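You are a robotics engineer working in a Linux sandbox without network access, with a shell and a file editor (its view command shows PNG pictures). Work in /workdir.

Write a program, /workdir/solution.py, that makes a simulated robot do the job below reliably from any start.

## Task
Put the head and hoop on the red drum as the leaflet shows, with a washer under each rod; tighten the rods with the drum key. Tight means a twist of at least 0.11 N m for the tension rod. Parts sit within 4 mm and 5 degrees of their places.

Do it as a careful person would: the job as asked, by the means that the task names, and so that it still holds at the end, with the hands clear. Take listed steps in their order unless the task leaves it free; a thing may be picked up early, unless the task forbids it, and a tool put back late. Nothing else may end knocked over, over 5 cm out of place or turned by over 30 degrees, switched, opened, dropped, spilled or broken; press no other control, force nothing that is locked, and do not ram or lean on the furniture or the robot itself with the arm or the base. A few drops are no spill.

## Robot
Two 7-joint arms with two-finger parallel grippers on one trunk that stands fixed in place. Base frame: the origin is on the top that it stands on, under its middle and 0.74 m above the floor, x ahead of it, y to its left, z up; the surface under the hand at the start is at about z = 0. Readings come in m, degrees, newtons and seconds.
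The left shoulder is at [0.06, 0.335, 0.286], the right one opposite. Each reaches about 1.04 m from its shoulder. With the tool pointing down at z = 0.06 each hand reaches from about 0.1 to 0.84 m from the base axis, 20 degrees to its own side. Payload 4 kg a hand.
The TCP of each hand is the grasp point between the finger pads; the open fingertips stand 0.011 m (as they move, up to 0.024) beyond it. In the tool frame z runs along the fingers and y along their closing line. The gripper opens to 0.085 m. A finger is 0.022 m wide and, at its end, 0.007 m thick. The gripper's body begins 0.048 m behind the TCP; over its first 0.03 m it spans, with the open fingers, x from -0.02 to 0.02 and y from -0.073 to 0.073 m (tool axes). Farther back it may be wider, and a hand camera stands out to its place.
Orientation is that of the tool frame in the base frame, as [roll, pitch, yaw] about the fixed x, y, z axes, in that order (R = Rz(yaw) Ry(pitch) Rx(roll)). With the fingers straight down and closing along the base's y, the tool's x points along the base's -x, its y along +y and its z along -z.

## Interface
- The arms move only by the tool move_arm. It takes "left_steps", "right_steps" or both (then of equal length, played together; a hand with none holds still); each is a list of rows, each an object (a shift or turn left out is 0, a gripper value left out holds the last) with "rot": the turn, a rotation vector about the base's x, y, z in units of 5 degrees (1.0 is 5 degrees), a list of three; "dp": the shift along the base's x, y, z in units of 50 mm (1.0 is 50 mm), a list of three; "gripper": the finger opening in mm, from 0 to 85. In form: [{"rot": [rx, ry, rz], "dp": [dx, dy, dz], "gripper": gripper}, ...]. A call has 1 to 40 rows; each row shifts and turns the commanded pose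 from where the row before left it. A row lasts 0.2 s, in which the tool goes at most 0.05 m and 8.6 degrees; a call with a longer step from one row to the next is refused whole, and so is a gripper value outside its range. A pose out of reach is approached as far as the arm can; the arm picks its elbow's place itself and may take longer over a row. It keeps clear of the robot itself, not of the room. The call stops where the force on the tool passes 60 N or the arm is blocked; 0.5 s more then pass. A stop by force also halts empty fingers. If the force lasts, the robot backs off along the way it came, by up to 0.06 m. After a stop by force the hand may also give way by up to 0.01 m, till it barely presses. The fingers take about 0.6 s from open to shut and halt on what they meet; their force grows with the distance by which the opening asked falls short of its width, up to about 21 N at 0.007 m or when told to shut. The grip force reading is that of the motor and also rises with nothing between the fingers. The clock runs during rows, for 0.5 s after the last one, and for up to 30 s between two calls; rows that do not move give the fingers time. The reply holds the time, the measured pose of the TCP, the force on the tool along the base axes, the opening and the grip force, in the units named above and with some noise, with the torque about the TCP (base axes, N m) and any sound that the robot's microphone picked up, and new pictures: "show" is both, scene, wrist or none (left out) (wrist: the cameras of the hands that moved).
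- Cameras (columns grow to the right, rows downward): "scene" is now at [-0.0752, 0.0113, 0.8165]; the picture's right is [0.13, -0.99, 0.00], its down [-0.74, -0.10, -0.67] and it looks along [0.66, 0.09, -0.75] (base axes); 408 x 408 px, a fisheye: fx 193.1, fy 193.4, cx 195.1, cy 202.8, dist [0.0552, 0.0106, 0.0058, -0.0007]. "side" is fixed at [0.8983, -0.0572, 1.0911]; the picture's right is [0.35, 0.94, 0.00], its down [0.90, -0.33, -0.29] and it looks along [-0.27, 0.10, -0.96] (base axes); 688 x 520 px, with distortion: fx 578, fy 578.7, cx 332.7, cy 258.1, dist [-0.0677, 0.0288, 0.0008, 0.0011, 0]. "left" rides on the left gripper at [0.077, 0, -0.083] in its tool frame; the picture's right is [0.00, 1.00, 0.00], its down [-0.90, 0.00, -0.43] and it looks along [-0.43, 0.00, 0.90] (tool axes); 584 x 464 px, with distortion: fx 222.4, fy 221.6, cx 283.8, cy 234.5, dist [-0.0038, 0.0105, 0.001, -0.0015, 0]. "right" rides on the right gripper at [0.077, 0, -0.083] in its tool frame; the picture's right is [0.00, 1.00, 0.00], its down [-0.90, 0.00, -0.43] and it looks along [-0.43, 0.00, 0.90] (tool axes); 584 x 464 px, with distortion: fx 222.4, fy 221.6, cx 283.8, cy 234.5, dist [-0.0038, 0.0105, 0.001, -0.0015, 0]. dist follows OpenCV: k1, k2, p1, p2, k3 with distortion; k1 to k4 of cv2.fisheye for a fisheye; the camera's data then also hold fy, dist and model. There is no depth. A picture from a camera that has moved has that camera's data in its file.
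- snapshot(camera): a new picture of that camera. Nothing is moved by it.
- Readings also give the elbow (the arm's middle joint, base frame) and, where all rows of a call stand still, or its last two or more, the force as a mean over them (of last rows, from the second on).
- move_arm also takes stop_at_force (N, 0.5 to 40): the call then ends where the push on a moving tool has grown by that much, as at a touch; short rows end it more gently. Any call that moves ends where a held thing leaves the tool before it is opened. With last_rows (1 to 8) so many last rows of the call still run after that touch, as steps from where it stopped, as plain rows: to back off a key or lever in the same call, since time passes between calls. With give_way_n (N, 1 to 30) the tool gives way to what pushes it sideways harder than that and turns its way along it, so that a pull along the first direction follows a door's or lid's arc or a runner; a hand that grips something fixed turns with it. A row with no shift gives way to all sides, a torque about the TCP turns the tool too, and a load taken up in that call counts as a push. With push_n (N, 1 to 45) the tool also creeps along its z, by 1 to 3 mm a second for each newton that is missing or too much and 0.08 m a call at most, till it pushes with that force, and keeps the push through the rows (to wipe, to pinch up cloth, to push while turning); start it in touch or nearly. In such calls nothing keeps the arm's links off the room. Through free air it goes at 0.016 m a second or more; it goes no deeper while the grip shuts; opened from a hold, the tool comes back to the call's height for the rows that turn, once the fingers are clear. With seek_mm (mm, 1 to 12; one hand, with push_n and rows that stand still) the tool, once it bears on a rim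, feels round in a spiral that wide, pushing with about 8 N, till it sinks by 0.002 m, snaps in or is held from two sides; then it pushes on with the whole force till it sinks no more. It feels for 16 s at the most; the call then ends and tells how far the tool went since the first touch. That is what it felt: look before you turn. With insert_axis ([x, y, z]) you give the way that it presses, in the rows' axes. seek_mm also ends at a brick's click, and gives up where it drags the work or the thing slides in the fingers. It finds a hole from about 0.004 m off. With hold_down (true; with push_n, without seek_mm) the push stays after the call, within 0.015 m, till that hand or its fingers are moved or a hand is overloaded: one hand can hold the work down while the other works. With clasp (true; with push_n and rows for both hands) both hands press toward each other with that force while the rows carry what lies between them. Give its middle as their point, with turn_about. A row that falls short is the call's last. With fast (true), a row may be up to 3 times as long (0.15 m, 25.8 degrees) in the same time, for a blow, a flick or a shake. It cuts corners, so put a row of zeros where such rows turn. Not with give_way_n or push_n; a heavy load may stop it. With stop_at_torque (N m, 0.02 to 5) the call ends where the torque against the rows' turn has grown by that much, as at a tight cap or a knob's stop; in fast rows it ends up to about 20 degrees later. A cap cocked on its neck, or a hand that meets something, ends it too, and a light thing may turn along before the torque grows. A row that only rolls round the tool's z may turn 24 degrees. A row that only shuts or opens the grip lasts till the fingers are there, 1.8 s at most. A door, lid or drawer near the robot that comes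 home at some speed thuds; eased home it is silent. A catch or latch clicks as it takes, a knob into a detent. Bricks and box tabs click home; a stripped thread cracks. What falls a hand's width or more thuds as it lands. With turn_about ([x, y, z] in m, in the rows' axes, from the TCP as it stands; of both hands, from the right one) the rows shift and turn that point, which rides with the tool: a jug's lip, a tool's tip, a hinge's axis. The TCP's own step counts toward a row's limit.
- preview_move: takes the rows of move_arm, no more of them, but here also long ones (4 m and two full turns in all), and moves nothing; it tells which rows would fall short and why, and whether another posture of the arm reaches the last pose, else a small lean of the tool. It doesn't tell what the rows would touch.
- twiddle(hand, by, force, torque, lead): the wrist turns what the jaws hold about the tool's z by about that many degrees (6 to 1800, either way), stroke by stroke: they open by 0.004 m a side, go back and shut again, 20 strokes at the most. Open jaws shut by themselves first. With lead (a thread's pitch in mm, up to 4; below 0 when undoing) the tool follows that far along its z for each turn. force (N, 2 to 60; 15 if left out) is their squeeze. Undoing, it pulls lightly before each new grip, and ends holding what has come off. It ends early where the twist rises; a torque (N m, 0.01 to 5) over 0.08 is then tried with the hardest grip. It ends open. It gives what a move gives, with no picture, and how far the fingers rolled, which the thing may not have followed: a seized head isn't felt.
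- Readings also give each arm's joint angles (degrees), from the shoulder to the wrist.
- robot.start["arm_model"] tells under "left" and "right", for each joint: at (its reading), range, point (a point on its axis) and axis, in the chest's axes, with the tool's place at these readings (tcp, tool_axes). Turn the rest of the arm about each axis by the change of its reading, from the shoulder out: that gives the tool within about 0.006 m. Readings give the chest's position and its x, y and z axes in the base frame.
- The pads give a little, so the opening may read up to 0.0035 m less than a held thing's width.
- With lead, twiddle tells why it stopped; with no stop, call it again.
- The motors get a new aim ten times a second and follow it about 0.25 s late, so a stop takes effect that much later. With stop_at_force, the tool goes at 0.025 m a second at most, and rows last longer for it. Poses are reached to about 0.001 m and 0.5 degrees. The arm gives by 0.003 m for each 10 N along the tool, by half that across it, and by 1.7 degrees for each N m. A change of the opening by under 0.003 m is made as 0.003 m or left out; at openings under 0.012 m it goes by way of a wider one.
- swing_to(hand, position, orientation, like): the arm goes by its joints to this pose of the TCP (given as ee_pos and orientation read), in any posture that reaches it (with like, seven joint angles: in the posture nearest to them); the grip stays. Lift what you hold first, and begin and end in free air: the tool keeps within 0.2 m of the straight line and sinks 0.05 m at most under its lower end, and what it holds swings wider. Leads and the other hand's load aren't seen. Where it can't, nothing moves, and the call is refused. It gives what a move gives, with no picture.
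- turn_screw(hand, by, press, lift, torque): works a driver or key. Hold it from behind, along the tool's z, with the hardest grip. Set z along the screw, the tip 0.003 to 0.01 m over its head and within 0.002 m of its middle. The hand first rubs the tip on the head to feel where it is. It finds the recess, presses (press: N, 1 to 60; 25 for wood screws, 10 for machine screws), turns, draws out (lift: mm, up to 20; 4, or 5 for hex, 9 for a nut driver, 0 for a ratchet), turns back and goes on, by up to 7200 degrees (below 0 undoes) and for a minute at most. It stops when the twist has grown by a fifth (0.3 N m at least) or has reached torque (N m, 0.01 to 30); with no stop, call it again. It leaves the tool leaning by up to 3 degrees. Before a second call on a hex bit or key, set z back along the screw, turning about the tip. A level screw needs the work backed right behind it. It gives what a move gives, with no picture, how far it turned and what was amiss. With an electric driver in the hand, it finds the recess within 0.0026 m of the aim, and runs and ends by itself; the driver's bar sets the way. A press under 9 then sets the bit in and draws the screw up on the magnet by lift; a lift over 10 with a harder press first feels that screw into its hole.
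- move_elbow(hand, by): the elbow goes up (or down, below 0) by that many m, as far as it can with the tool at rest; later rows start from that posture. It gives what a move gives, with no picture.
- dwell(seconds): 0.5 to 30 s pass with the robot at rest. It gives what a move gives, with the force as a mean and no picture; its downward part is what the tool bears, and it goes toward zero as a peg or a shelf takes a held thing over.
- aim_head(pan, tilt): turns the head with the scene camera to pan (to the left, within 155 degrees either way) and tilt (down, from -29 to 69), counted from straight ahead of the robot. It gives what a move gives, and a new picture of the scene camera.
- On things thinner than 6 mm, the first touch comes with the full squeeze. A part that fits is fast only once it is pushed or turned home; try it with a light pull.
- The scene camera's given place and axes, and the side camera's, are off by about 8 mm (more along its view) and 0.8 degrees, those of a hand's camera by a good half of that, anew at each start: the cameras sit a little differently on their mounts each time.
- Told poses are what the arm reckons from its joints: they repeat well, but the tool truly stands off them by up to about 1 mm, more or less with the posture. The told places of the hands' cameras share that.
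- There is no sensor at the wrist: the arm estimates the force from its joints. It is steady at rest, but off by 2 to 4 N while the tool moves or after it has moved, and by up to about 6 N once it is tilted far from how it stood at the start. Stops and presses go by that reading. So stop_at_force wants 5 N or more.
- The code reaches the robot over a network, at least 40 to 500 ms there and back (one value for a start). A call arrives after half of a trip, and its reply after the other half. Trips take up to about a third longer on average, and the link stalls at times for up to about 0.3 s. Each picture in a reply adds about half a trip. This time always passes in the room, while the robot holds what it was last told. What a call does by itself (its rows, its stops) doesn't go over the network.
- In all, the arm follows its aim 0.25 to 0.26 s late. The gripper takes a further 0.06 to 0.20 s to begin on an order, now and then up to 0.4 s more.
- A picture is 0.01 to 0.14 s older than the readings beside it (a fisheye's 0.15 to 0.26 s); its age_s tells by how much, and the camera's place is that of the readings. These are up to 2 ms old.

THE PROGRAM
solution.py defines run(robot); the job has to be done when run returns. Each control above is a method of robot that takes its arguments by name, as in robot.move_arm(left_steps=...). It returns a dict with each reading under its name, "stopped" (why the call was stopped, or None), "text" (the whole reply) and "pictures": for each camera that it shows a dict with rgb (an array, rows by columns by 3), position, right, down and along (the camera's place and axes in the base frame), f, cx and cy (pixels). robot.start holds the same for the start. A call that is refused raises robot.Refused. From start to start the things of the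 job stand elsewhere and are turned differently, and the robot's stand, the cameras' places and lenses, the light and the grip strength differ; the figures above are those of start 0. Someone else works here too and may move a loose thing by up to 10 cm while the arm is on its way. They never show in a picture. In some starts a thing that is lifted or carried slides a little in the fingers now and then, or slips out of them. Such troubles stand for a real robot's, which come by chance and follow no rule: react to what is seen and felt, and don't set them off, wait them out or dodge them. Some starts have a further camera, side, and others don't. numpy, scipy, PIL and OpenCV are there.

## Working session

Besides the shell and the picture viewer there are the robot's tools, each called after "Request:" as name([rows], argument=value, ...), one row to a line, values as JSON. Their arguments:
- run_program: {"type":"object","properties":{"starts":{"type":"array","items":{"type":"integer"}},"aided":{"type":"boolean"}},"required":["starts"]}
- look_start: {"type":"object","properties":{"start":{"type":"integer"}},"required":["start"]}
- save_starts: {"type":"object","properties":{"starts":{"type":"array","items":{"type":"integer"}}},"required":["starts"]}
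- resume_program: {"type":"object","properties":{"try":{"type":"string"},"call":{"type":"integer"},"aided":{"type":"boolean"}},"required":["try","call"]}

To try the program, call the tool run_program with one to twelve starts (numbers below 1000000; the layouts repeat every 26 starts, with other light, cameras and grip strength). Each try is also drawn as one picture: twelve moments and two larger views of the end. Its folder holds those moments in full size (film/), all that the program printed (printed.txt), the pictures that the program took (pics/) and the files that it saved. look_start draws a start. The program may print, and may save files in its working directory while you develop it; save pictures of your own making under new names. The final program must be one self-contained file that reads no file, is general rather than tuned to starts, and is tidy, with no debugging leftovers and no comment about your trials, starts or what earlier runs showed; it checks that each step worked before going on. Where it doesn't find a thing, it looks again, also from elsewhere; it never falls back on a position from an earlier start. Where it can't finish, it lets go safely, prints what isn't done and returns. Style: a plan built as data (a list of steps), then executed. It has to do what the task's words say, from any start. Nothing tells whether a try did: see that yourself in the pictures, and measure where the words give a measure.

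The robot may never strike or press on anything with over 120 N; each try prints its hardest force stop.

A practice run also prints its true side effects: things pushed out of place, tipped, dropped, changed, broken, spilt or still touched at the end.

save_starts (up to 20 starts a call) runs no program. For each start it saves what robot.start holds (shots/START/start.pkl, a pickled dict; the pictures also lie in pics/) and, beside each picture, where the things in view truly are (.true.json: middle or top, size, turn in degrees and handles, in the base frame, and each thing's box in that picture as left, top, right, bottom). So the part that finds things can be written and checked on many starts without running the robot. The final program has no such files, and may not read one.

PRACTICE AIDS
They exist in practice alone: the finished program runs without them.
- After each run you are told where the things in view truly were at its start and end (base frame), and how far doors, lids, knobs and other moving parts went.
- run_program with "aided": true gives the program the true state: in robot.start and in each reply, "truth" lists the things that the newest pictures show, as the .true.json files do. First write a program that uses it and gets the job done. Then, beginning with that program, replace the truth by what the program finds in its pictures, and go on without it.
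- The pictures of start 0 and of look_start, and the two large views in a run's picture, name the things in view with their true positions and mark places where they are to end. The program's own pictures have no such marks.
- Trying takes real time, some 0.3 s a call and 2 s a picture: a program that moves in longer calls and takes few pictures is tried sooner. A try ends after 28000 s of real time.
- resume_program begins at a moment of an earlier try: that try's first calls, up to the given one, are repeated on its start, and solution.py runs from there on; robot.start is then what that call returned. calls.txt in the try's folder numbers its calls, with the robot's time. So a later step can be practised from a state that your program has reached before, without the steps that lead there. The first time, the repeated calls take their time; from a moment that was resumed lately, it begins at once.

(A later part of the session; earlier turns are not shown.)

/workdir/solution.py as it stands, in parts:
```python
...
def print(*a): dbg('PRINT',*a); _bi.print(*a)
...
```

```bash
cd /workdir && cat src/e_job.py src/f_clasp.py; cat summ.sh show.sh; python3 -c "
import solution
print(len(solution.PLAN))"
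```

```text
# ---------------------------------------------------------------- what is known of the workplace

class Job:
    """The robot and what it has found out so far."""

    def __init__(self, robot):
        self.rig = Rig(robot)
        self.left, self.right = self.rig.hands
        self.leaflet = self.rack = self.drum = self.head = None
        self.clasp = self.held = None
        self.drum_shape = [(SHELL_RADIUS, SHELL_TOP)]
        self.lug_top = LUG_TOP
        self.washers, self.rods = {}, {}
        self.key, self.key_on, self.key_flip = None, None, 0.0

    @property
    def ring(self):
        """Middle of the ring on the head, once the head is on the shell."""
        return level(self.drum.at, HEAD_SEAT + HEAD_TALL)

    def station(self, index):
        """Heading of a lug from the drum's middle."""
        return self.drum.yaw + 90 * index

    def lug(self, index, z=0.0):
        return level(self.drum.at, z) + LUG_CIRCLE * heading(self.station(index))

    def slot(self, along):
        """A place on the rack's middle line, measured from the first washer."""
        return self.rack.at + along * heading(self.rack.yaw + 90)

    def clearance(self, points, drum=True, rack=True):
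        """The least distance of these points from the things that must not be bumped."""
        face = self.leaflet.put(np.hstack([LEAFLET_FACE, LEAFLET_FACE]))[:, :3]
        width, slope = face[1] - face[0], face[3] - face[0]
        axes = np.array([width / norm(width), slope / norm(slope), np.cross(width, slope) / norm(np.cross(width, slope))]).T
        gaps = [from_box(points, face.mean(0), axes, np.array([norm(width), norm(slope), 0.0]) / 2)]
        if drum:
            gaps += [from_post(points, self.drum.at, radius, top) for radius, top in self.drum_shape]
            gaps += [from_post(points, self.lug(k), EAR_ROUND, self.lug_top) for k in range(4)]
        if rack:
            gaps += [from_post(points, self.slot(along), RACK_HALF + 0.004, RACK_TOP + (0.04 if along > 0.14 else 0.008))
                     for along in np.arange(*RACK_ENDS, 0.015)]
        return float(np.min(gaps))

    def alone(self, hand):
        """This hand, with the other one out of its way."""
        for other in self.rig.hands:
            if other is not hand:
                other.park()
        return hand

    def nearest(self, pose):
        return max(self.rig.hands, key=lambda hand: hand.spare_reach(pose))


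def seek(hand, stations, finder, what):
    """Look from one station after another until the finder has a result."""
    views = []
    for pose in stations:
        views.append(hand.look_from(pose, min(pose.at[2], 0.3)))
        found = finder(views[-2:])
        if found is not None:
            return found
    raise Trouble(f"{what} was not found")


def overviews(hand, first_y):
    """High viewpoints over the workplace, beginning near a given side of it."""
    ys = sorted((-0.22, 0.0, 0.22), key=lambda y: abs(y - first_y))
    return [viewpoint((x, y, z), side * -hand.outward) for x, z, side in ((0.46, 0.44, 20), (0.42, 0.46, 75))
            for y in ys if y * hand.outward > -0.1]


def above(centre, hand, z, count=3):
    """Viewpoints straight over a round thing, with the fingers on different sides."""
    away = bearing(centre - hand.shoulder)
    return [viewpoint(level(centre, z) - 0.015 * heading(away + a), away + a) for a in (35, -45, 0)[:count]]


def around(centre, hand):
    """Viewpoints over the drum's edge, from which its lugs show beside the head."""
    away = bearing(centre - hand.shoulder)
    return [viewpoint(level(centre, 0.32) + 0.11 * heading(away + a), away + a / 3) for a in (90, 180, -90)]


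def calibrate(hand, ring):
    """Measure how the camera sits on its hand by turning it over the head's ring; give the ring's middle."""
    away = bearing(ring - hand.shoulder)
    stations = [(100, 0.10, 0.0), (0, 0.10, 0.0), (-100, 0.10, 0.0), (-100, 0.045, 0.0), (0, 0.045, 0.0),
                (0, 0.07, -0.06), (100, 0.045, 0.0), (100, 0.07, -0.06), (100, 0.07, 0.03)]
    views = [hand.look_from(Pose(ring + up * UP + out * heading(away + a), tool_axes(away + a)), CRUISE if k == 0 else 0.0, WIDE_OPEN)
             for k, (a, up, out) in enumerate(stations)]
    hand.mount, ring = solve_mount(views, ring)
    return ring


def locate_head(job):
    def on_stand(views):
        return find_head(views[-1], HEAD_ON_STAND)
    job.head = Spot(level(seek(job.alone(job.right), overviews(job.right, -0.22), on_stand, "the head"), HEAD_ON_STAND))


def measure_right_camera(job):
    job.head.at = calibrate(job.alone(job.right), job.head.at + HEAD_TALL * UP) - HEAD_TALL * UP


def locate_furnishings(job):
    hand = job.alone(job.right)
    stations = [viewpoint(eye, side) for eye, side in (((0.42, -0.16, 0.46), 80), ((0.42, 0.10, 0.46), 70),
                                                       ((0.50, 0.0, 0.44), 20), ((0.38, -0.05, 0.46), 100))]

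    def both(views):
        found = (find_leaflet(views), find_rack(views), find_shell(views)) if len(views) > 1 else (None,)
        return None if any(thing is None for thing in found) else found
    job.leaflet, job.rack, shell = seek(hand, stations, both, "the leaflet, the rack or the shell")
    job.drum = Spot(shell)


def locate_shell(job):
    """The bare shell and its lugs, from straight above; if it is no longer there, look for it."""
    hand = job.alone(job.right)
    for _ in range(3):
        views = [hand.look_from(pose, CRUISE, WIDE_OPEN) for pose in above(job.drum.at, hand, 0.335, 2)]
        centre = find_shell(views, (job.drum.at, 0.016))
        yaw = None if centre is None else find_lugs(views, centre)
        if yaw is not None:
            job.drum = Spot(centre, yaw)
            return
        job.drum = Spot(seek(hand, overviews(hand, 0.0), find_shell, "the shell"))
    raise Trouble("the shell's lugs were not found")


def locate_drum(job, hand):
    """The drum with the head on it, looked for anew; what stands on it has moved with it."""
    ring = seek(hand, overviews(hand, job.drum.at[1]), lambda views: find_head(views[-1], HEAD_SEAT, (job.drum.at, 0.16)), "the drum")
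    views = [hand.look_from(pose, CRUISE) for pose in above(ring, hand, 0.335, 2)]
    rings = [found for view in views if (found := find_ring(view, level(ring, job.ring[2]))) is not None]
    if not rings:
        raise Trouble("the drum is no longer where it was")
    centre, yaws = level(np.mean(rings, 0)), job.drum.yaw + np.arange(-45, 45, 0.5)
    if job.lug_top == EAR_SEAT:
        yaw = find_ears(views, Spot(centre + HOOP_SEAT * UP), yaws, 0.06)
    else:
        yaw = find_lugs(views + [hand.look_from(pose, CRUISE) for pose in around(centre, hand)], centre, job.drum_shape, yaws)
    if yaw is None:
        raise Trouble("the drum's lugs were not found")
    for part in [*job.washers.values(), *job.rods.values(), *[job.key] * (job.key_on is not None)]:
        part.at, part.yaw = centre + turn((yaw - job.drum.yaw) * UP) @ (part.at - job.drum.at), part.yaw + yaw - job.drum.yaw
    job.drum = Spot(centre, yaw)


# ---------------------------------------------------------------- head and hoop, carried between both hands

CLASP_OPENING, CLASP_LEAN, CLASP_FORCE = 0.040, 15.0, 12.0
CLASP_TOUCH = np.array([FINGER_HALF, 0.0, fingertip(CLASP_OPENING) - 0.0105])


@dataclass
class Rim:
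    """The edge by which a round part is clasped, and the height at which the part is carried."""
    radius: float
    z: float
    tall: float
    carried: float


HEAD_RIM, HOOP_RIM = Rim(HEAD_RADIUS, 0.0, 0.018, SHELL_TOP + 0.028), Rim(*HOOP_LIP, 0.030, HEAD_SEAT + HEAD_TALL + 0.018)


def clasp_poses(job, rim, part, azimuth, gap=0.0):
    """Each hand with the edges of its two fingers against the rim, the left one at this heading."""
    out, tilt = np.sqrt(rim.radius ** 2 - (CLASP_OPENING / 2) ** 2) + gap, turn([*part.tilt, 0.0])
    return {hand: pose_with(CLASP_TOUCH, part.at + tilt @ (rim.z * UP + out * heading(a)), tilt @ tool_axes(a + 180, CLASP_LEAN, a))
            for hand, a in ((job.left, azimuth), (job.right, azimuth + 180))}


def choose_clasp(job, rim, part, spins):
    """The heading to take a part by and the turn to give it, for the most room and reach."""
    hull, seat = gripper_points(CLASP_OPENING), Spot(level(job.drum.at, HEAD_SEAT))

    def room(spot, azimuth):
        poses = clasp_poses(job, rim, spot, azimuth, 0.008)
        gaps = [job.clearance(pose.point(hull), drum=norm(level(spot.at - seat.at)) > 0.03) for pose in poses.values()]
        reach = [hand.spare_reach(pose.shifted((rim.carried - spot.at[2]) * UP)) + 0.02 for hand, pose in poses.items()]
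        return min(*gaps, *reach, 0.03)

    def awkward(azimuth, spin):
        over_ear = rim is HOOP_RIM and 4 < abs(wrap(azimuth - part.yaw, 90)) < 22
        return 0.00004 * abs(azimuth - bearing(part.at) - 90) + 0.00002 * abs(spin) + 0.008 * over_ear
    options = [(min(room(part, a), room(seat, a + spin)), a, spin) for a in range(20, 165, 5) for spin in spins if 40 <= a + spin <= 150]
    margin, azimuth, spin = max(options, key=lambda option: option[0] - awkward(*option[1:]))
    if margin < 0.002:
        raise Trouble("there is no room for the hands")
    return azimuth, spin


class Clasp:
    """A round part squeezed between the two hands."""

    def __init__(self, job, rim, part, spins):
        self.job, self.rig, self.rim, self.part = job, job.rig, rim, part
        self.azimuth, self.spin = choose_clasp(job, rim, part, spins)
        self.spun = 0.0

    def poses(self, gap):
        return clasp_poses(self.job, self.rim, self.part, self.azimuth, gap)

    def hover(self):
        poses = self.poses(0.007)
        for hand in sorted(poses, key=lambda hand: -hand.outward * self.part.at[1]):
            hand.travel(poses[hand].shifted((self.rim.tall - self.rim.z + 0.03) * UP), CRUISE, CLASP_OPENING)

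    def close(self):
        if self.rig.move(self.poses(0.007), 0.005, stop_at_force=8):
            raise Trouble("a hand met something beside the part")
        gap = -0.004
        self.job.left.braced = self.job.right.braced = True
        while True:
            self.rig.move(self.poses(gap), 0.003)
            lack = CLASP_FORCE - self.squeeze()
            if lack < 1.5:
                self.job.clasp = self
                return
            gap -= min(lack / 2500, 0.002)
            if gap < -0.013:
                raise Trouble("the hands found nothing between them")

    def squeeze(self):
        self.rig.call("dwell", seconds=0.5)
        push = self.job.left.read("contact_force") - self.job.right.read("contact_force")
        return float(push @ heading(self.azimuth + self.spun)) / 2

    def where(self):
        """The middle of the part's foot: the four fingers centre the part between them."""
        return np.mean([hand.pose.point(CLASP_TOUCH) for hand in self.rig.hands], 0) - self.rim.z * UP

    def carry(self, shift, spin=0.0, tilt=(0.0, 0.0), step=0.012, **options):
        """Shift the part, and turn it about the middle of its foot."""
        pivot, swing = self.where(), np.array([tilt[0], tilt[1], spin])
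        count = int(np.ceil(max(norm(shift) / step, norm(swing) / 2.5, 2)))
        shares = np.r_[0.3, np.ones(count - 1), 0.3].cumsum() / (count - 0.4)
        paths = {hand: [Pose(pivot + u * shift + turn(u * swing) @ (hand.aim.at - pivot), turn(u * swing) @ hand.aim.axes)
                        for u in [*shares, 1.0, 1.0]] for hand in self.rig.hands}
        self.spun += spin
        return self.rig.play(paths, **options)

    def carry_over(self, place, spin):
        """Up to the carrying height, and across to a place."""
        for goal, angle, step in ((self.where(), 0.0, 0.008), (place, spin, 0.012)):
            stopped = self.carry(level(goal, self.rim.carried) - self.where(), angle, step=step)
            if stopped:
                raise Trouble(f"the hands were stopped while carrying ({stopped})")
            if self.squeeze() < 0.4 * CLASP_FORCE:
                self.job.clasp = None
                raise Trouble("the part slipped from the hands")

    def lower(self, by, force):
        return self.carry(-by * UP, step=0.003, stop_at_force=force)

    def open(self):
        self.rig.move({hand: hand.aim.shifted(0.015 * heading(self.azimuth + self.spun + 90 - 90 * hand.outward))
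                       for hand in self.rig.hands}, 0.003)
        self.job.left.braced = self.job.right.braced = False
        self.job.clasp = None
        self.rig.move({hand: hand.aim.shifted(0.05 * UP) for hand in self.rig.hands}, 0.015)
        self.rig.call("dwell", seconds=0.5)

    def put_back(self):
        self.carry_over(self.part.at, -self.spun)
        self.lower(self.where()[2] - self.part.at[2], 10)
        self.open()


def on_drum(job, part):
    return norm(level(part.at - job.drum.at)) < 0.03


def relocate_head(job):
    """The head, on its stand or wherever else it has come to lie."""
    def anywhere(views):
        return next((ring for z in (HEAD_ON_STAND, SHELL_TOP - 0.01, 0.0) if (ring := find_head(views[-1], z)) is not None), None)
    hand = job.alone(job.right)
    ring = seek(hand, overviews(hand, -0.22), anywhere, "the head")
    return Spot(seek(hand, above(ring, hand, ring[2] + 0.17), lambda views: find_ring(views[-1], ring, 0.02), "the head's ring")
                - HEAD_TALL * UP)


def press_head(job, side):
    """Ease a head that has caught on the shell's edge home with the open fingers."""
    hand = job.alone(job.right)
    touch = pose_with(fingertip(WIDE_OPEN) * UP, job.ring, tool_axes(side))
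    hand.travel(touch.shifted(0.02 * UP), CRUISE, WIDE_OPEN)
    hand.feel(touch.shifted(-0.003 * UP), 12, 0.004)
    hand.travel(touch.shifted(0.04 * UP))


def fit_head(job):
    head, job.head = job.head or relocate_head(job), None
    if not on_drum(job, head):
        locate_shell(job)
    clasp = Clasp(job, HEAD_RIM, head, (0, -15, -30, -45, 15, 30))
    clasp.hover()
    ring = find_ring(job.right.look(), head.at + HEAD_TALL * UP)
    if ring is None:
        raise Trouble("the head is no longer where it was")
    head.at = level(ring, head.at[2])
    clasp.close()
    clasp.carry_over(job.drum.at, clasp.spin)
    for attempt in range(4):
        ring = find_ring(job.right.look(), clasp.where() + HEAD_TALL * UP)
        if ring is None:
            raise Trouble("the head is not seen between the hands")
        if norm(level(job.ring - ring)) < 0.0008 or attempt == 3:
            break
        clasp.carry(level(job.ring - ring), step=0.005)
    if clasp.lower(ring[2] - job.ring[2] - 0.001, 10) and clasp.where()[2] > HEAD_SEAT + 0.008:
        raise Trouble("the head does not go over the shell")
    clasp.open()
    for attempt in range(3):
        ring = find_ring(job.right.look(), job.ring)
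        if ring is None or norm(level(ring - job.ring)) > 0.006 or attempt == 2 and ring[2] > job.ring[2] + 0.0013:
            raise Trouble("the head does not sit on the shell")
        if ring[2] <= job.ring[2] + 0.0013:
            break
        press_head(job, clasp.azimuth + clasp.spun + 90 * attempt)
    job.drum.at = level(ring)
    job.drum_shape.append((HEAD_RADIUS, HEAD_SEAT + 0.008))


def measure_left_camera(job):
    calibrate(job.alone(job.left), job.ring)


def locate_hoop(job):
    """The hoop with its ears, on the table or loosely on the drum."""
    hand = job.alone(job.left)
    centre = seek(hand, overviews(hand, 0.22), lambda views: find_hoop(views[-1:], job.drum.at), "the hoop")
    views = [hand.look_from(pose, CRUISE) for pose in above(centre, hand, centre[2] + 0.27, 2)]
    centre = find_flat_hoop(views, grid(centre, 0.012, 0.003, centre[2]))
    yaw = None if centre is None else find_ears(views, Spot(centre), least=0.15)
    if yaw is None:
        raise Trouble("the hoop's ears were not found")
    return Spot(centre, yaw)


def hoop_over_ring(job, guess):
    """The hoop as both cameras see it, each of them measuring against the head's ring."""
    views = [hand.look() for hand in job.rig.hands]
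    rings = [find_ring(view, job.ring) for view in views]
    if all(ring is None for ring in rings):
        raise Trouble("the drum is no longer where it was")
    for view, ring in zip(views, rings):
        view.eye = view.eye if ring is None else view.eye + job.ring - ring
    hoop = refit_hoop(views, Spot(guess), 0.006, 8.0)
    if hoop is None:
        raise Trouble("the hoop is not seen over the drum")
    yaw = find_ears(views, hoop, job.drum.yaw + np.arange(-8, 8.1, 0.5))
    return Spot(hoop.at, job.drum.yaw if yaw is None else yaw, hoop.tilt)


def fit_hoop_on(job):
    hoop = locate_hoop(job)
    clasp = Clasp(job, HOOP_RIM, hoop, wrap(job.drum.yaw - hoop.yaw, 90) + np.array([-90, 0, 90]))
    clasp.hover()
    views = [hand.look() for hand in job.rig.hands]
    if on_drum(job, hoop):
        seen = refit_hoop(views, hoop, 0.009, 4.0)
    else:
        centre = find_flat_hoop(views, grid(hoop.at, 0.004, 0.002))
        seen = None if centre is None else Spot(centre)
    if seen is None or norm(level(seen.at - hoop.at)) > 0.008:
        raise Trouble("the hoop is no longer where it was")
    hoop.at, hoop.tilt = seen.at, seen.tilt
    clasp.close()
    clasp.carry_over(job.drum.at, clasp.spin)
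    for attempt in range(5):
        hoop = hoop_over_ring(job, clasp.where())
        shift, spin = job.ring + 0.007 * UP - hoop.at, job.drum.yaw - hoop.yaw
        if norm(shift[:2]) < 0.001 and abs(shift[2]) < 0.003 and norm(hoop.tilt) < 1.0 and abs(spin) < 1.0 or attempt == 4:
            break
        clasp.carry(shift, 0.8 * spin, -0.7 * np.array(hoop.tilt), 0.005)
    clasp.lower(hoop.at[2] - HOOP_SEAT - 0.0015, 14)
    clasp.open()
    hoop = hoop_over_ring(job, level(job.drum.at, HOOP_SEAT))
    if (norm(level(hoop.at - job.drum.at)) > 0.003 or hoop.at[2] > HOOP_SEAT + 0.0035 or norm(hoop.tilt) > 2.2
            or abs(hoop.yaw - job.drum.yaw) > 1.2):
        raise Trouble("the hoop does not sit on the head")
    job.drum_shape += [(0.112, EAR_SEAT), (HOOP_LIP[0], HOOP_SEAT + HOOP_RIM.tall)]
    job.lug_top = EAR_SEAT
#!/bin/bash
# summ.sh RUN : troubles per start
for d in /workdir/runs/$1_start*; do echo "== ${d##*/} last: $(grep ^STEP $d/out.txt | tail -1)"; grep -E "^PRINT|^GAVEUP|Error|^FAIL" $d/out.txt | cut -c1-150; grep HELD $d/out.txt | awk '{gsub(/[][,]/,""); if ($3*$3+$4*$4+$5*$5>6 || $7>2) print "   ",$0}'; done
#!/bin/bash
# show.sh run [from] [to] : compact log
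f=$(ls -d /workdir/runs/$1* | head -1)/out.txt
awk -v p="${2:-STEP}" -v q="${3:-^NEVER}" '$0~p{f=1} $0~q{f=0} f' $f | grep -vE "^  #[0-9]+ view|= find_ring|TRUE" | sed 's/ Tz[-0-9.]* / /g; s/ q7=[-0-9.]*//g; s/, / /g; s/ t=[0-9.]*//; s/stopped in row.*changed by.*/touch/; s/d(rad tan)=/d/; s/d(rad,tan)=/d/' | cut -c1-${W:-170}
25
```

Request:
run_program(starts=[8,9,10,11,12,13,14,15,16,17,18,19], aided=true)

```text
start 8: the program ran to its end; ended at 582 s after 347 calls; force stops 0; side effects: none; picture: runs/038_start8/film.png
truly, at the start (base frame, m): drum shell middle [0.509, 0.024, 0.05], turned -14.0 degrees; drum head middle [0.56, -0.295, 0.069], turned 90.0 degrees; drum hoop middle [0.569, 0.328, 0.015], turned -83.0 degrees; sleeved washer middle [0.694, -0.17, 0.033], turned 90.0 degrees; sleeved washer middle [0.694, -0.132, 0.033], turned 90.0 degrees; sleeved washer middle [0.694, -0.094, 0.033], turned 91.0 degrees; sleeved washer middle [0.694, -0.056, 0.033], turned 90.0 degrees; tension rod middle [0.694, -0.018, 0.03], turned 90.0 degrees; tension rod middle [0.694, 0.02, 0.03], turned 90.0 degrees; tension rod middle [0.694, 0.058, 0.03], turned 90.0 degrees; tension rod middle [0.694, 0.096, 0.03], turned 90.0 degrees; leaflet middle [0.241, -0.016, 0.133], turned 97.0 degrees; drum key middle [0.694, 0.145, 0.05], turned -180.0 degrees
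truly, at the end (base frame, m): 
put rod 1 into its lug: a rod does not stand in its lug
put rod 1 into its lug: a rod does not stand in its lug
put rod 1 into its lug: a rod does not stand in its lug
put rod 1 into its lug: a rod does not stand in its lug
Not done: put rod 1 into its lug; put rod 2 into its lug; put rod 3 into its lug; put rod 4 into its lug; run rod 1 down; run rod 2 down; run rod 3 down; run rod 4 down; tighten rod 4; tighten rod 2; tighten rod 1; tighten rod 3; put the key back; move the hands clear

start 9: the program ran to its end; ended at 1147 s after 698 calls; force stops 0; side effects: drum key is still touched; picture: runs/038_start9/film.png
truly, at the start (base frame, m): drum shell middle [0.505, -0.049, 0.05], turned -173.0 degrees; drum head middle [0.56, -0.295, 0.069], turned 90.0 degrees; drum hoop middle [0.522, 0.266, 0.015], turned -86.0 degrees; sleeved washer middle [0.694, -0.17, 0.033], turned 90.0 degrees; sleeved washer middle [0.694, -0.132, 0.033], turned 90.0 degrees; sleeved washer middle [0.694, -0.094, 0.033], turned 90.0 degrees; sleeved washer middle [0.694, -0.056, 0.033], turned 90.0 degrees; tension rod middle [0.694, -0.018, 0.03], turned 90.0 degrees; tension rod middle [0.694, 0.02, 0.03], turned 90.0 degrees; tension rod middle [0.694, 0.058, 0.03], turned 90.0 degrees; tension rod middle [0.694, 0.096, 0.03], turned 90.0 degrees; drum key middle [0.694, 0.145, 0.05], turned -180.0 degrees; leaflet middle [0.195, 0.001, 0.133], turned 84.0 degrees; yellow patch lead middle [0.415, 0.532, 0.004]; yellow patch plug middle [0.276, 0.508, 0.008], turned -90.0 degrees
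truly, at the end (base frame, m): drum shell middle [0.504, -0.047, 0.05], turned -173.0 degrees; drum head middle [0.503, -0.047, 0.093], turned 75.0 degrees; drum hoop middle [0.503, -0.046, 0.098], turned -83.0 degrees; sleeved washer middle [0.579, 0.049, 0.097], turned 141.0 degrees; sleeved washer middle [0.408, 0.028, 0.097], turned -128.0 degrees; sleeved washer middle [0.429, -0.143, 0.097], turned -38.0 degrees; sleeved washer middle [0.6, -0.122, 0.097], turned -38.0 degrees; tension rod middle [0.579, 0.049, 0.083], turned -178.0 degrees; tension rod middle [0.408, 0.028, 0.083], turned -90.0 degrees; tension rod middle [0.429, -0.143, 0.083], turned 0.0 degrees; tension rod middle [0.6, -0.122, 0.09], turned 54.0 degrees; drum key middle [0.45, -0.421, 0.249], turned -92.0 degrees; yellow patch lead middle [0.415, 0.532, 0.004]; microphone barrel middle [0.34, -0.63, 0.052], turned -90.0 degrees; yellow patch plug middle [0.276, 0.508, 0.008], turned -90.0 degrees; yellow patch plug middle [0.276, 0.556, 0.008], turned -90.0 degrees
tighten rod 4: a rod turns without getting tight
tighten rod 4: the right hand did not get there
tighten rod 4: the right hand did not get there
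tighten rod 4: the right hand did not get there
Not done: tighten rod 4; tighten rod 2; tighten rod 1; tighten rod 3; put the key back; move the hands clear

start 10: the program ran to its end; ended at 535 s after 335 calls; force stops 0; side effects: none; picture: runs/038_start10/film.png
truly, at the start (base frame, m): drum shell middle [0.506, -0.01, 0.05], turned -132.0 degrees; drum head middle [0.56, -0.295, 0.069], turned 90.0 degrees; drum hoop middle [0.554, 0.332, 0.015], turned -139.0 degrees; sleeved washer middle [0.695, -0.17, 0.033], turned 92.0 degrees; sleeved washer middle [0.694, -0.132, 0.033], turned 90.0 degrees; sleeved washer middle [0.694, -0.094, 0.033], turned 90.0 degrees; sleeved washer middle [0.694, -0.056, 0.033], turned 90.0 degrees; tension rod middle [0.694, -0.018, 0.03], turned 90.0 degrees; tension rod middle [0.694, 0.02, 0.03], turned 90.0 degrees; tension rod middle [0.694, 0.058, 0.03], turned 90.0 degrees; tension rod middle [0.694, 0.096, 0.03], turned 90.0 degrees; leaflet middle [0.215, 0.039, 0.133], turned 82.0 degrees; drum key middle [0.694, 0.145, 0.05], turned -180.0 degrees; yellow patch plug middle [0.276, 0.508, 0.008], turned -90.0 degrees; yellow patch lead middle [0.415, 0.532, 0.004]; yellow patch plug middle [0.276, 0.556, 0.008], turned -90.0 degrees
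truly, at the end (base frame, m): drum shell middle [0.506, -0.01, 0.05], turned -132.0 degrees; drum head middle [0.505, -0.009, 0.093], turned 90.0 degrees; drum hoop middle [0.504, -0.009, 0.098], turned -132.0 degrees; sleeved washer middle [0.627, -0.002, 0.097], turned 94.0 degrees; sleeved washer middle [0.497, 0.112, 0.097], turned -177.0 degrees; sleeved washer middle [0.383, -0.016, 0.097], turned -177.0 degrees; sleeved washer middle [0.512, -0.131, 0.097], turned -86.0 degrees; tension rod middle [0.627, -0.002, 0.084], turned 80.0 degrees; tension rod middle [0.694, 0.02, 0.03], turned 90.0 degrees; tension rod middle [0.694, 0.058, 0.03], turned 90.0 degrees; tension rod middle [0.694, 0.096, 0.03], turned 90.0 degrees; yellow patch lead middle [0.415, 0.532, 0.004]; microphone barrel middle [0.34, -0.63, 0.052], turned -90.0 degrees; yellow patch plug middle [0.276, 0.508, 0.008], turned -90.0 degrees; yellow patch plug middle [0.276, 0.556, 0.008], turned -90.0 degrees; green patch lead middle [0.415, 0.625, 0.004]
put rod 1 into its lug: a rod does not stand in its lug
put rod 1 into its lug: a rod does not stand in its lug
put rod 1 into its lug: a rod does not stand in its lug
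put rod 1 into its lug: a rod does not stand in its lug
Not done: put rod 1 into its lug; put rod 2 into its lug; put rod 3 into its lug; put rod 4 into its lug; run rod 1 down; run rod 2 down; run rod 3 down; run rod 4 down; tighten rod 4; tighten rod 2; tighten rod 1; tighten rod 3; put the key back; move the hands clear

start 11: the program ran to its end; ended at 669 s after 433 calls; force stops 0; side effects: none; picture: runs/038_start11/film.png
truly, at the start (base frame, m): drum shell middle [0.506, -0.027, 0.05], turned -25.0 degrees; drum head middle [0.56, -0.295, 0.069], turned 90.0 degrees; drum hoop middle [0.5, 0.294, 0.015], turned 18.0 degrees; sleeved washer middle [0.694, -0.17, 0.033], turned 90.0 degrees; sleeved washer middle [0.694, -0.132, 0.033], turned 90.0 degrees; sleeved washer middle [0.694, -0.094, 0.033], turned 90.0 degrees; sleeved washer middle [0.694, -0.056, 0.033], turned 90.0 degrees; tension rod middle [0.694, -0.018, 0.03], turned 90.0 degrees; tension rod middle [0.694, 0.02, 0.03], turned 90.0 degrees; tension rod middle [0.694, 0.058, 0.03], turned 90.0 degrees; tension rod middle [0.694, 0.096, 0.03], turned 90.0 degrees; leaflet middle [0.205, -0.015, 0.133], turned 98.0 degrees; drum key middle [0.694, 0.145, 0.05], turned -180.0 degrees; yellow patch plug middle [0.276, 0.508, 0.008], turned -90.0 degrees; yellow patch lead middle [0.415, 0.532, 0.004]
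truly, at the end (base frame, m): drum shell middle [0.505, -0.027, 0.05], turned -25.0 degrees; drum head middle [0.505, -0.027, 0.093], turned 90.0 degrees; drum hoop middle [0.505, -0.027, 0.098], turned -25.0 degrees; sleeved washer middle [0.619, 0.015, 0.097], turned 83.0 degrees; sleeved washer middle [0.463, 0.088, 0.097], turned -159.0 degrees; sleeved washer middle [0.391, -0.069, 0.098], turned -162.0 degrees; sleeved washer middle [0.547, -0.141, 0.097], turned -70.0 degrees; tension rod middle [0.62, 0.016, 0.09], turned -2.0 degrees; tension rod middle [0.463, 0.087, 0.09], turned -157.0 degrees; tension rod middle [0.388, -0.068, 0.085], turned -81.0 degrees; tension rod middle [0.694, 0.096, 0.03], turned 90.0 degrees; yellow patch lead middle [0.415, 0.532, 0.004]; microphone barrel middle [0.34, -0.63, 0.052], turned -90.0 degrees; yellow patch plug middle [0.276, 0.508, 0.008], turned -90.0 degrees; green patch lead middle [0.415, 0.625, 0.004]; yellow patch plug middle [0.276, 0.556, 0.008], turned -90.0 degrees
put rod 3 into its lug: a rod does not stand in its lug
put rod 3 into its lug: a rod does not stand in its lug
put rod 3 into its lug: a rod does not stand in its lug
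put rod 3 into its lug: a rod does not stand in its lug
Not done: put rod 3 into its lug; put rod 4 into its lug; run rod 1 down; run rod 2 down; run rod 3 down; run rod 4 down; tighten rod 4; tighten rod 2; tighten rod 1; tighten rod 3; put the key back; move the hands clear

start 12: the program ran to its end; ended at 1293 s after 716 calls; force stops 0; side effects: drum key is still touched; picture: runs/038_start12/film.png
truly, at the start (base frame, m): drum shell middle [0.516, -0.043, 0.05], turned 109.0 degrees; drum head middle [0.56, -0.295, 0.069], turned 90.0 degrees; drum hoop middle [0.525, 0.253, 0.015], turned -172.0 degrees; sleeved washer middle [0.694, -0.17, 0.033], turned 90.0 degrees; sleeved washer middle [0.694, -0.132, 0.033], turned 90.0 degrees; sleeved washer middle [0.694, -0.094, 0.033], turned 90.0 degrees; sleeved washer middle [0.694, -0.056, 0.033], turned 90.0 degrees; tension rod middle [0.694, -0.018, 0.03], turned 90.0 degrees; tension rod middle [0.694, 0.02, 0.03], turned 90.0 degrees; tension rod middle [0.694, 0.058, 0.03], turned 90.0 degrees; tension rod middle [0.694, 0.096, 0.03], turned 90.0 degrees; leaflet middle [0.207, -0.041, 0.133], turned 95.0 degrees
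truly, at the end (base frame, m): drum shell middle [0.516, -0.043, 0.05], turned 108.0 degrees; drum head middle [0.516, -0.043, 0.093], turned 89.0 degrees; drum hoop middle [0.516, -0.043, 0.098], turned -163.0 degrees; sleeved washer middle [0.572, 0.066, 0.097], turned 152.0 degrees; sleeved washer middle [0.408, 0.013, 0.097], turned -118.0 degrees; sleeved washer middle [0.46, -0.151, 0.097], turned -28.0 degrees; sleeved washer middle [0.624, -0.099, 0.097], turned -16.0 degrees; tension rod middle [0.572, 0.066, 0.083], turned -167.0 degrees; tension rod middle [0.408, 0.013, 0.083], turned -76.0 degrees; tension rod middle [0.46, -0.151, 0.083], turned 9.0 degrees; tension rod middle [0.624, -0.099, 0.09], turned 54.0 degrees; drum key middle [0.447, -0.42, 0.249], turned -90.0 degrees; yellow patch lead middle [0.415, 0.532, 0.004]; microphone barrel middle [0.34, -0.63, 0.052], turned -90.0 degrees; yellow patch plug middle [0.276, 0.508, 0.008], turned -90.0 degrees; yellow patch plug middle [0.276, 0.556, 0.008], turned -90.0 degrees
tighten rod 4: a rod turns without getting tight
tighten rod 4: the right hand did not get there
tighten rod 4: the right hand did not get there
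tighten rod 4: the right hand did not get there
Not done: tighten rod 4; tighten rod 2; tighten rod 1; tighten rod 3; put the key back; move the hands clear

start 13: the program ran to its end; ended at 646 s after 436 calls; force stops 0; side effects: none; picture: runs/038_start13/film.png
truly, at the start (base frame, m): drum shell middle [0.502, -0.019, 0.05], turned 83.0 degrees; drum head middle [0.56, -0.295, 0.069], turned 90.0 degrees; drum hoop middle [0.521, 0.366, 0.015], turned -173.0 degrees; sleeved washer middle [0.694, -0.17, 0.033], turned 90.0 degrees; sleeved washer middle [0.694, -0.132, 0.033], turned 90.0 degrees; sleeved washer middle [0.694, -0.094, 0.033], turned 90.0 degrees; sleeved washer middle [0.694, -0.056, 0.033], turned 90.0 degrees; tension rod middle [0.694, -0.018, 0.03], turned 90.0 degrees; tension rod middle [0.694, 0.02, 0.03], turned 90.0 degrees; tension rod middle [0.694, 0.058, 0.03], turned 90.0 degrees; tension rod middle [0.694, 0.096, 0.03], turned 90.0 degrees; leaflet middle [0.227, -0.021, 0.133], turned 81.0 degrees; drum key middle [0.694, 0.145, 0.05], turned -180.0 degrees; yellow patch lead middle [0.415, 0.532, 0.004]; yellow patch plug middle [0.276, 0.508, 0.008], turned -90.0 degrees
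truly, at the end (base frame, m): drum shell middle [0.502, -0.018, 0.05], turned 83.0 degrees; drum head middle [0.501, -0.019, 0.093], turned 91.0 degrees; drum hoop middle [0.501, -0.019, 0.098], turned 173.0 degrees; sleeved washer middle [0.598, 0.056, 0.097], turned 128.0 degrees; sleeved washer middle [0.427, 0.078, 0.097], turned -146.0 degrees; sleeved washer middle [0.405, -0.094, 0.097], turned -142.0 degrees; sleeved washer middle [0.575, -0.115, 0.097], turned -52.0 degrees; tension rod middle [0.598, 0.057, 0.09], turned 127.0 degrees; tension rod middle [0.427, 0.078, 0.09], turned -141.0 degrees; tension rod middle [0.405, -0.093, 0.084], turned -100.0 degrees; tension rod middle [0.694, 0.096, 0.03], turned 90.0 degrees; yellow patch lead middle [0.415, 0.532, 0.004]; microphone barrel middle [0.34, -0.63, 0.052], turned -90.0 degrees; yellow patch plug middle [0.276, 0.508, 0.008], turned -90.0 degrees; yellow patch plug middle [0.276, 0.556, 0.008], turned -90.0 degrees; green patch lead middle [0.415, 0.625, 0.004]
put rod 3 into its lug: a rod does not stand in its lug
put rod 3 into its lug: a rod does not stand in its lug
put rod 3 into its lug: a rod does not stand in its lug
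put rod 3 into its lug: a rod does not stand in its lug
Not done: put rod 3 into its lug; put rod 4 into its lug; run rod 1 down; run rod 2 down; run rod 3 down; run rod 4 down; tighten rod 4; tighten rod 2; tighten rod 1; tighten rod 3; put the key back; move the hands clear

start 14: the program ran to its end; ended at 559 s after 344 calls; force stops 0; side effects: none; picture: runs/038_start14/film.png
truly, at the start (base frame, m): drum shell middle [0.502, 0.027, 0.05], turned 63.0 degrees; drum head middle [0.56, -0.295, 0.069], turned 90.0 degrees; drum hoop middle [0.559, 0.332, 0.015], turned 176.0 degrees; sleeved washer middle [0.694, -0.17, 0.033], turned 90.0 degrees; sleeved washer middle [0.694, -0.132, 0.033], turned 90.0 degrees; sleeved washer middle [0.694, -0.094, 0.033], turned 90.0 degrees; sleeved washer middle [0.694, -0.056, 0.033], turned 90.0 degrees; tension rod middle [0.694, -0.018, 0.03], turned 90.0 degrees; tension rod middle [0.694, 0.02, 0.03], turned 90.0 degrees; tension rod middle [0.694, 0.058, 0.03], turned 90.0 degrees; tension rod middle [0.694, 0.096, 0.03], turned 90.0 degrees; leaflet middle [0.227, -0.042, 0.133], turned 92.0 degrees; drum key middle [0.694, 0.145, 0.05], turned -180.0 degrees
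truly, at the end (base frame, m): drum shell middle [0.502, 0.027, 0.05], turned 63.0 degrees; drum head middle [0.501, 0.028, 0.093], turned 90.0 degrees; drum hoop middle [0.502, 0.027, 0.098], turned -119.0 degrees; sleeved washer middle [0.619, 0.062, 0.098], turned 106.0 degrees; sleeved washer middle [0.467, 0.145, 0.097], turned -164.0 degrees; sleeved washer middle [0.385, -0.007, 0.097], turned -163.0 degrees; sleeved washer middle [0.537, -0.09, 0.097], turned -73.0 degrees; tension rod middle [0.62, 0.059, 0.085], turned 61.0 degrees; tension rod middle [0.694, 0.02, 0.03], turned 90.0 degrees; tension rod middle [0.694, 0.058, 0.03], turned 90.0 degrees; tension rod middle [0.694, 0.096, 0.03], turned 90.0 degrees; yellow patch lead middle [0.415, 0.532, 0.004]; microphone barrel middle [0.34, -0.63, 0.052], turned -90.0 degrees; yellow patch plug middle [0.276, 0.508, 0.008], turned -90.0 degrees; yellow patch plug middle [0.276, 0.556, 0.008], turned -90.0 degrees; green patch lead middle [0.415, 0.625, 0.004]
put rod 1 into its lug: a rod does not stand in its lug
put rod 1 into its lug: a rod does not stand in its lug
put rod 1 into its lug: a rod does not stand in its lug
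put rod 1 into its lug: a rod does not stand in its lug
Not done: put rod 1 into its lug; put rod 2 into its lug; put rod 3 into its lug; put rod 4 into its lug; run rod 1 down; run rod 2 down; run rod 3 down; run rod 4 down; tighten rod 4; tighten rod 2; tighten rod 1; tighten rod 3; put the key back; move the hands clear

start 15: the program ran to its end; ended at 1294 s after 726 calls; force stops 0; side effects: none; picture: runs/038_start15/film.png
truly, at the start (base frame, m): drum shell middle [0.518, 0.046, 0.05], turned 63.0 degrees; drum head middle [0.56, -0.295, 0.069], turned 90.0 degrees; drum hoop middle [0.618, 0.333, 0.015], turned -15.0 degrees; sleeved washer middle [0.694, -0.17, 0.033], turned 90.0 degrees; sleeved washer middle [0.694, -0.132, 0.033], turned 90.0 degrees; sleeved washer middle [0.694, -0.094, 0.033], turned 90.0 degrees; sleeved washer middle [0.694, -0.056, 0.033], turned 90.0 degrees; tension rod middle [0.694, -0.018, 0.03], turned 90.0 degrees; tension rod middle [0.694, 0.058, 0.03], turned 90.0 degrees; tension rod middle [0.694, 0.096, 0.03], turned 90.0 degrees; leaflet middle [0.244, -0.056, 0.133], turned 82.0 degrees; drum key middle [0.694, 0.145, 0.05], turned -180.0 degrees; yellow patch plug middle [0.276, 0.508, 0.008], turned -90.0 degrees; yellow patch lead middle [0.415, 0.532, 0.004]
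truly, at the end (base frame, m): drum shell middle [0.516, 0.049, 0.05], turned 62.0 degrees; drum head middle [0.516, 0.05, 0.093], turned 88.0 degrees; drum hoop middle [0.515, 0.05, 0.098], turned -28.0 degrees; sleeved washer middle [0.633, 0.084, 0.097], turned 106.0 degrees; sleeved washer middle [0.481, 0.166, 0.097], turned -165.0 degrees; sleeved washer middle [0.399, 0.015, 0.097], turned -119.0 degrees; sleeved washer middle [0.551, -0.067, 0.097], turned -76.0 degrees; tension rod middle [0.551, -0.068, 0.083], turned -48.0 degrees; yellow patch lead middle [0.415, 0.532, 0.004]; microphone barrel middle [0.34, -0.63, 0.052], turned -90.0 degrees; yellow patch plug middle [0.276, 0.508, 0.008], turned -90.0 degrees; green patch lead middle [0.415, 0.625, 0.004]; yellow patch plug middle [0.276, 0.556, 0.008], turned -90.0 degrees; green patch plug middle [0.276, 0.601, 0.008], turned -90.0 degrees; green patch plug middle [0.276, 0.649, 0.008], turned -90.0 degrees; microphone body middle [0.37, -0.73, 0.024], turned -90.0 degrees

start 16: the program ran to its end; ended at 1327 s after 725 calls; force stops 0; side effects: none; picture: runs/038_start16/film.png
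truly, at the start (base frame, m): drum shell middle [0.522, 0.025, 0.05], turned 104.0 degrees; drum head middle [0.56, -0.295, 0.069], turned 90.0 degrees; drum hoop middle [0.494, 0.31, 0.015], turned -13.0 degrees; sleeved washer middle [0.694, -0.17, 0.033], turned 90.0 degrees; sleeved washer middle [0.694, -0.132, 0.033], turned 90.0 degrees; sleeved washer middle [0.694, -0.094, 0.033], turned 90.0 degrees; sleeved washer middle [0.694, -0.056, 0.033], turned 90.0 degrees; tension rod middle [0.694, -0.018, 0.03], turned 90.0 degrees; tension rod middle [0.694, 0.02, 0.03], turned 90.0 degrees; tension rod middle [0.694, 0.058, 0.03], turned 90.0 degrees; tension rod middle [0.694, 0.096, 0.03], turned 90.0 degrees; leaflet middle [0.216, 0.0, 0.133], turned 83.0 degrees; drum key middle [0.694, 0.145, 0.05], turned -180.0 degrees; yellow patch plug middle [0.276, 0.508, 0.008], turned -90.0 degrees; yellow patch lead middle [0.415, 0.532, 0.004]; yellow patch plug middle [0.276, 0.556, 0.008], turned -90.0 degrees
truly, at the end (base frame, m): drum shell middle [0.522, 0.026, 0.05], turned 105.0 degrees; drum head middle [0.522, 0.026, 0.093], turned 91.0 degrees; drum hoop middle [0.522, 0.025, 0.098], turned 15.0 degrees; sleeved washer middle [0.584, 0.131, 0.097], turned 148.0 degrees; sleeved washer middle [0.417, 0.087, 0.097], turned -122.0 degrees; sleeved washer middle [0.461, -0.08, 0.097], turned -121.0 degrees; sleeved washer middle [0.628, -0.036, 0.097], turned -31.0 degrees; tension rod middle [0.584, 0.132, 0.083], turned 101.0 degrees; tension rod middle [0.417, 0.088, 0.083], turned -167.0 degrees; tension rod middle [0.461, -0.079, 0.083], turned -81.0 degrees; tension rod middle [0.628, -0.035, 0.083], turned 7.0 degrees; yellow patch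 lead middle [0.415, 0.532, 0.004]; microphone barrel middle [0.34, -0.63, 0.052], turned -90.0 degrees; yellow patch plug middle [0.276, 0.508, 0.008], turned -90.0 degrees; yellow patch plug middle [0.276, 0.556, 0.008], turned -90.0 degrees; green patch lead middle [0.415, 0.625, 0.004]

start 17: the program ran to its end; ended at 765 s after 395 calls; force stops 0; side effects: none; picture: runs/038_start17/film.png
truly, at the start (base frame, m): drum shell middle [0.488, -0.042, 0.05], turned 174.0 degrees; drum head middle [0.56, -0.295, 0.069], turned 90.0 degrees; drum hoop middle [0.517, 0.357, 0.015], turned -5.0 degrees; sleeved washer middle [0.694, -0.17, 0.033], turned 90.0 degrees; sleeved washer middle [0.694, -0.132, 0.033], turned 90.0 degrees; sleeved washer middle [0.694, -0.094, 0.033], turned 90.0 degrees; sleeved washer middle [0.694, -0.056, 0.033], turned 90.0 degrees; tension rod middle [0.694, -0.018, 0.03], turned 90.0 degrees; tension rod middle [0.694, 0.02, 0.03], turned 90.0 degrees; tension rod middle [0.694, 0.058, 0.03], turned 90.0 degrees; tension rod middle [0.694, 0.096, 0.03], turned 90.0 degrees; leaflet middle [0.236, -0.01, 0.133], turned 83.0 degrees; drum key middle [0.694, 0.145, 0.05], turned -180.0 degrees
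truly, at the end (base frame, m): drum shell middle [0.489, -0.042, 0.05], turned 174.0 degrees; drum head middle [0.488, -0.042, 0.093], turned 74.0 degrees; drum hoop middle [0.488, -0.041, 0.098], turned -7.0 degrees; sleeved washer middle [0.584, 0.034, 0.097], turned 133.0 degrees; sleeved washer middle [0.413, 0.055, 0.097], turned -143.0 degrees; sleeved washer middle [0.392, -0.115, 0.097], turned -141.0 degrees; sleeved washer middle [0.563, -0.137, 0.097], turned -51.0 degrees; tension rod middle [0.584, 0.034, 0.09], turned 128.0 degrees; tension rod middle [0.412, 0.054, 0.084], turned -146.0 degrees; tension rod middle [0.694, 0.058, 0.03], turned 90.0 degrees; tension rod middle [0.694, 0.096, 0.03], turned 90.0 degrees; yellow patch lead middle [0.415, 0.532, 0.004]; microphone barrel middle [0.34, -0.63, 0.052], turned -90.0 degrees; yellow patch plug middle [0.276, 0.508, 0.008], turned -90.0 degrees; yellow patch plug middle [0.276, 0.556, 0.008], turned -90.0 degrees; green patch lead middle [0.415, 0.625, 0.004]
put rod 2 into its lug: a rod does not stand in its lug
put rod 2 into its lug: a rod does not stand in its lug
put rod 2 into its lug: a rod does not stand in its lug
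put rod 2 into its lug: a rod does not stand in its lug
Not done: put rod 2 into its lug; put rod 3 into its lug; put rod 4 into its lug; run rod 1 down; run rod 2 down; run rod 3 down; run rod 4 down; tighten rod 4; tighten rod 2; tighten rod 1; tighten rod 3; put the key back; move the hands clear

start 18: the program ran to its end; ended at 1298 s after 690 calls; force stops 0; side effects: drum key is still touched; picture: runs/038_start18/film.png
truly, at the start (base frame, m): drum shell middle [0.524, -0.066, 0.05], turned -178.0 degrees; drum head middle [0.56, -0.295, 0.069], turned 90.0 degrees; drum hoop middle [0.554, 0.322, 0.015], turned -155.0 degrees; sleeved washer middle [0.694, -0.17, 0.033], turned 90.0 degrees; sleeved washer middle [0.694, -0.132, 0.033], turned 90.0 degrees; sleeved washer middle [0.694, -0.094, 0.033], turned 90.0 degrees; sleeved washer middle [0.694, -0.056, 0.033], turned 90.0 degrees; tension rod middle [0.694, -0.018, 0.03], turned 90.0 degrees; tension rod middle [0.694, 0.02, 0.03], turned 90.0 degrees; tension rod middle [0.694, 0.058, 0.03], turned 90.0 degrees; tension rod middle [0.694, 0.096, 0.03], turned 90.0 degrees; leaflet middle [0.221, -0.022, 0.133], turned 102.0 degrees; drum key middle [0.694, 0.145, 0.05], turned -180.0 degrees
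truly, at the end (base frame, m): drum shell middle [0.522, -0.064, 0.05], turned -178.0 degrees; drum head middle [0.522, -0.063, 0.093], turned 75.0 degrees; drum hoop middle [0.521, -0.064, 0.098], turned -178.0 degrees; sleeved washer middle [0.605, 0.025, 0.097], turned 138.0 degrees; sleeved washer middle [0.433, 0.019, 0.097], turned -134.0 degrees; sleeved washer middle [0.439, -0.154, 0.097], turned -43.0 degrees; sleeved washer middle [0.612, -0.147, 0.097], turned 46.0 degrees; tension rod middle [0.605, 0.025, 0.083], turned 175.0 degrees; tension rod middle [0.433, 0.019, 0.083], turned -94.0 degrees; tension rod middle [0.439, -0.153, 0.083], turned -6.0 degrees; tension rod middle [0.612, -0.147, 0.09], turned 46.0 degrees; drum key middle [0.45, -0.419, 0.249], turned -101.0 degrees; yellow patch lead middle [0.415, 0.532, 0.004]; microphone barrel middle [0.34, -0.63, 0.052], turned -90.0 degrees; yellow patch plug middle [0.276, 0.508, 0.008], turned -90.0 degrees; yellow patch plug middle [0.276, 0.556, 0.008], turned -90.0 degrees
tighten rod 4: a rod turns without getting tight
tighten rod 4: the right hand did not get there
tighten rod 4: the right hand did not get there
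tighten rod 4: the right hand did not get there
Not done: tighten rod 4; tighten rod 2; tighten rod 1; tighten rod 3; put the key back; move the hands clear

start 19: the program ran to its end; ended at 258 s after 150 calls; force stops 0; side effects: none; picture: runs/038_start19/film.png
truly, at the start (base frame, m): drum shell middle [0.522, 0.005, 0.05], turned -165.0 degrees; drum head middle [0.56, -0.295, 0.069], turned 90.0 degrees; drum hoop middle [0.551, 0.362, 0.015], turned 178.0 degrees; sleeved washer middle [0.694, -0.17, 0.033], turned 90.0 degrees; sleeved washer middle [0.694, -0.132, 0.033], turned 90.0 degrees; sleeved washer middle [0.694, -0.094, 0.033], turned 90.0 degrees; sleeved washer middle [0.694, -0.056, 0.033], turned 90.0 degrees; tension rod middle [0.694, -0.018, 0.03], turned 90.0 degrees; tension rod middle [0.694, 0.02, 0.03], turned 90.0 degrees; tension rod middle [0.694, 0.058, 0.03], turned 90.0 degrees; tension rod middle [0.694, 0.096, 0.03], turned 90.0 degrees; leaflet middle [0.211, 0.016, 0.133], turned 95.0 degrees; drum key middle [0.694, 0.145, 0.05], turned -180.0 degrees; yellow patch plug middle [0.276, 0.508, 0.008], turned -90.0 degrees; yellow patch lead middle [0.415, 0.532, 0.004]
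truly, at the end (base frame, m): drum shell middle [0.522, 0.005, 0.05], turned -165.0 degrees; drum head middle [0.52, 0.005, 0.093], turned 90.0 degrees; drum hoop middle [0.519, 0.004, 0.098], turned -164.0 degrees; sleeved washer middle [0.694, -0.17, 0.033], turned 90.0 degrees; sleeved washer middle [0.694, -0.132, 0.033], turned 90.0 degrees; sleeved washer middle [0.694, -0.094, 0.033], turned 90.0 degrees; sleeved washer middle [0.694, -0.056, 0.033], turned 90.0 degrees; tension rod middle [0.694, -0.018, 0.03], turned 90.0 degrees; tension rod middle [0.694, 0.02, 0.03], turned 90.0 degrees; tension rod middle [0.694, 0.058, 0.03], turned 90.0 degrees; tension rod middle [0.694, 0.096, 0.03], turned 90.0 degrees; yellow patch lead middle [0.415, 0.532, 0.004]; microphone barrel middle [0.34, -0.63, 0.052], turned -90.0 degrees; yellow patch plug middle [0.276, 0.508, 0.008], turned -90.0 degrees; green patch lead middle [0.415, 0.625, 0.004]; yellow patch plug middle [0.276, 0.556, 0.008], turned -90.0 degrees
put the hoop on the head: the hoop does not sit on the head
put the hoop on the head: the drum's lugs were not found
put the hoop on the head: the drum's lugs were not found
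put the hoop on the head: the drum's lugs were not found
Not done: put the hoop on the head; put washer 1 on its ear; put washer 2 on its ear; put washer 3 on its ear; put washer 4 on its ear; put rod 1 into its lug; put rod 2 into its lug; put rod 3 into its lug; put rod 4 into its lug; run rod 1 down; run rod 2 down; run rod 3 down; run rod 4 down; tighten rod 4; tighten rod 2; tighten rod 1; tighten rod 3; put the key back; move the hands clear
```

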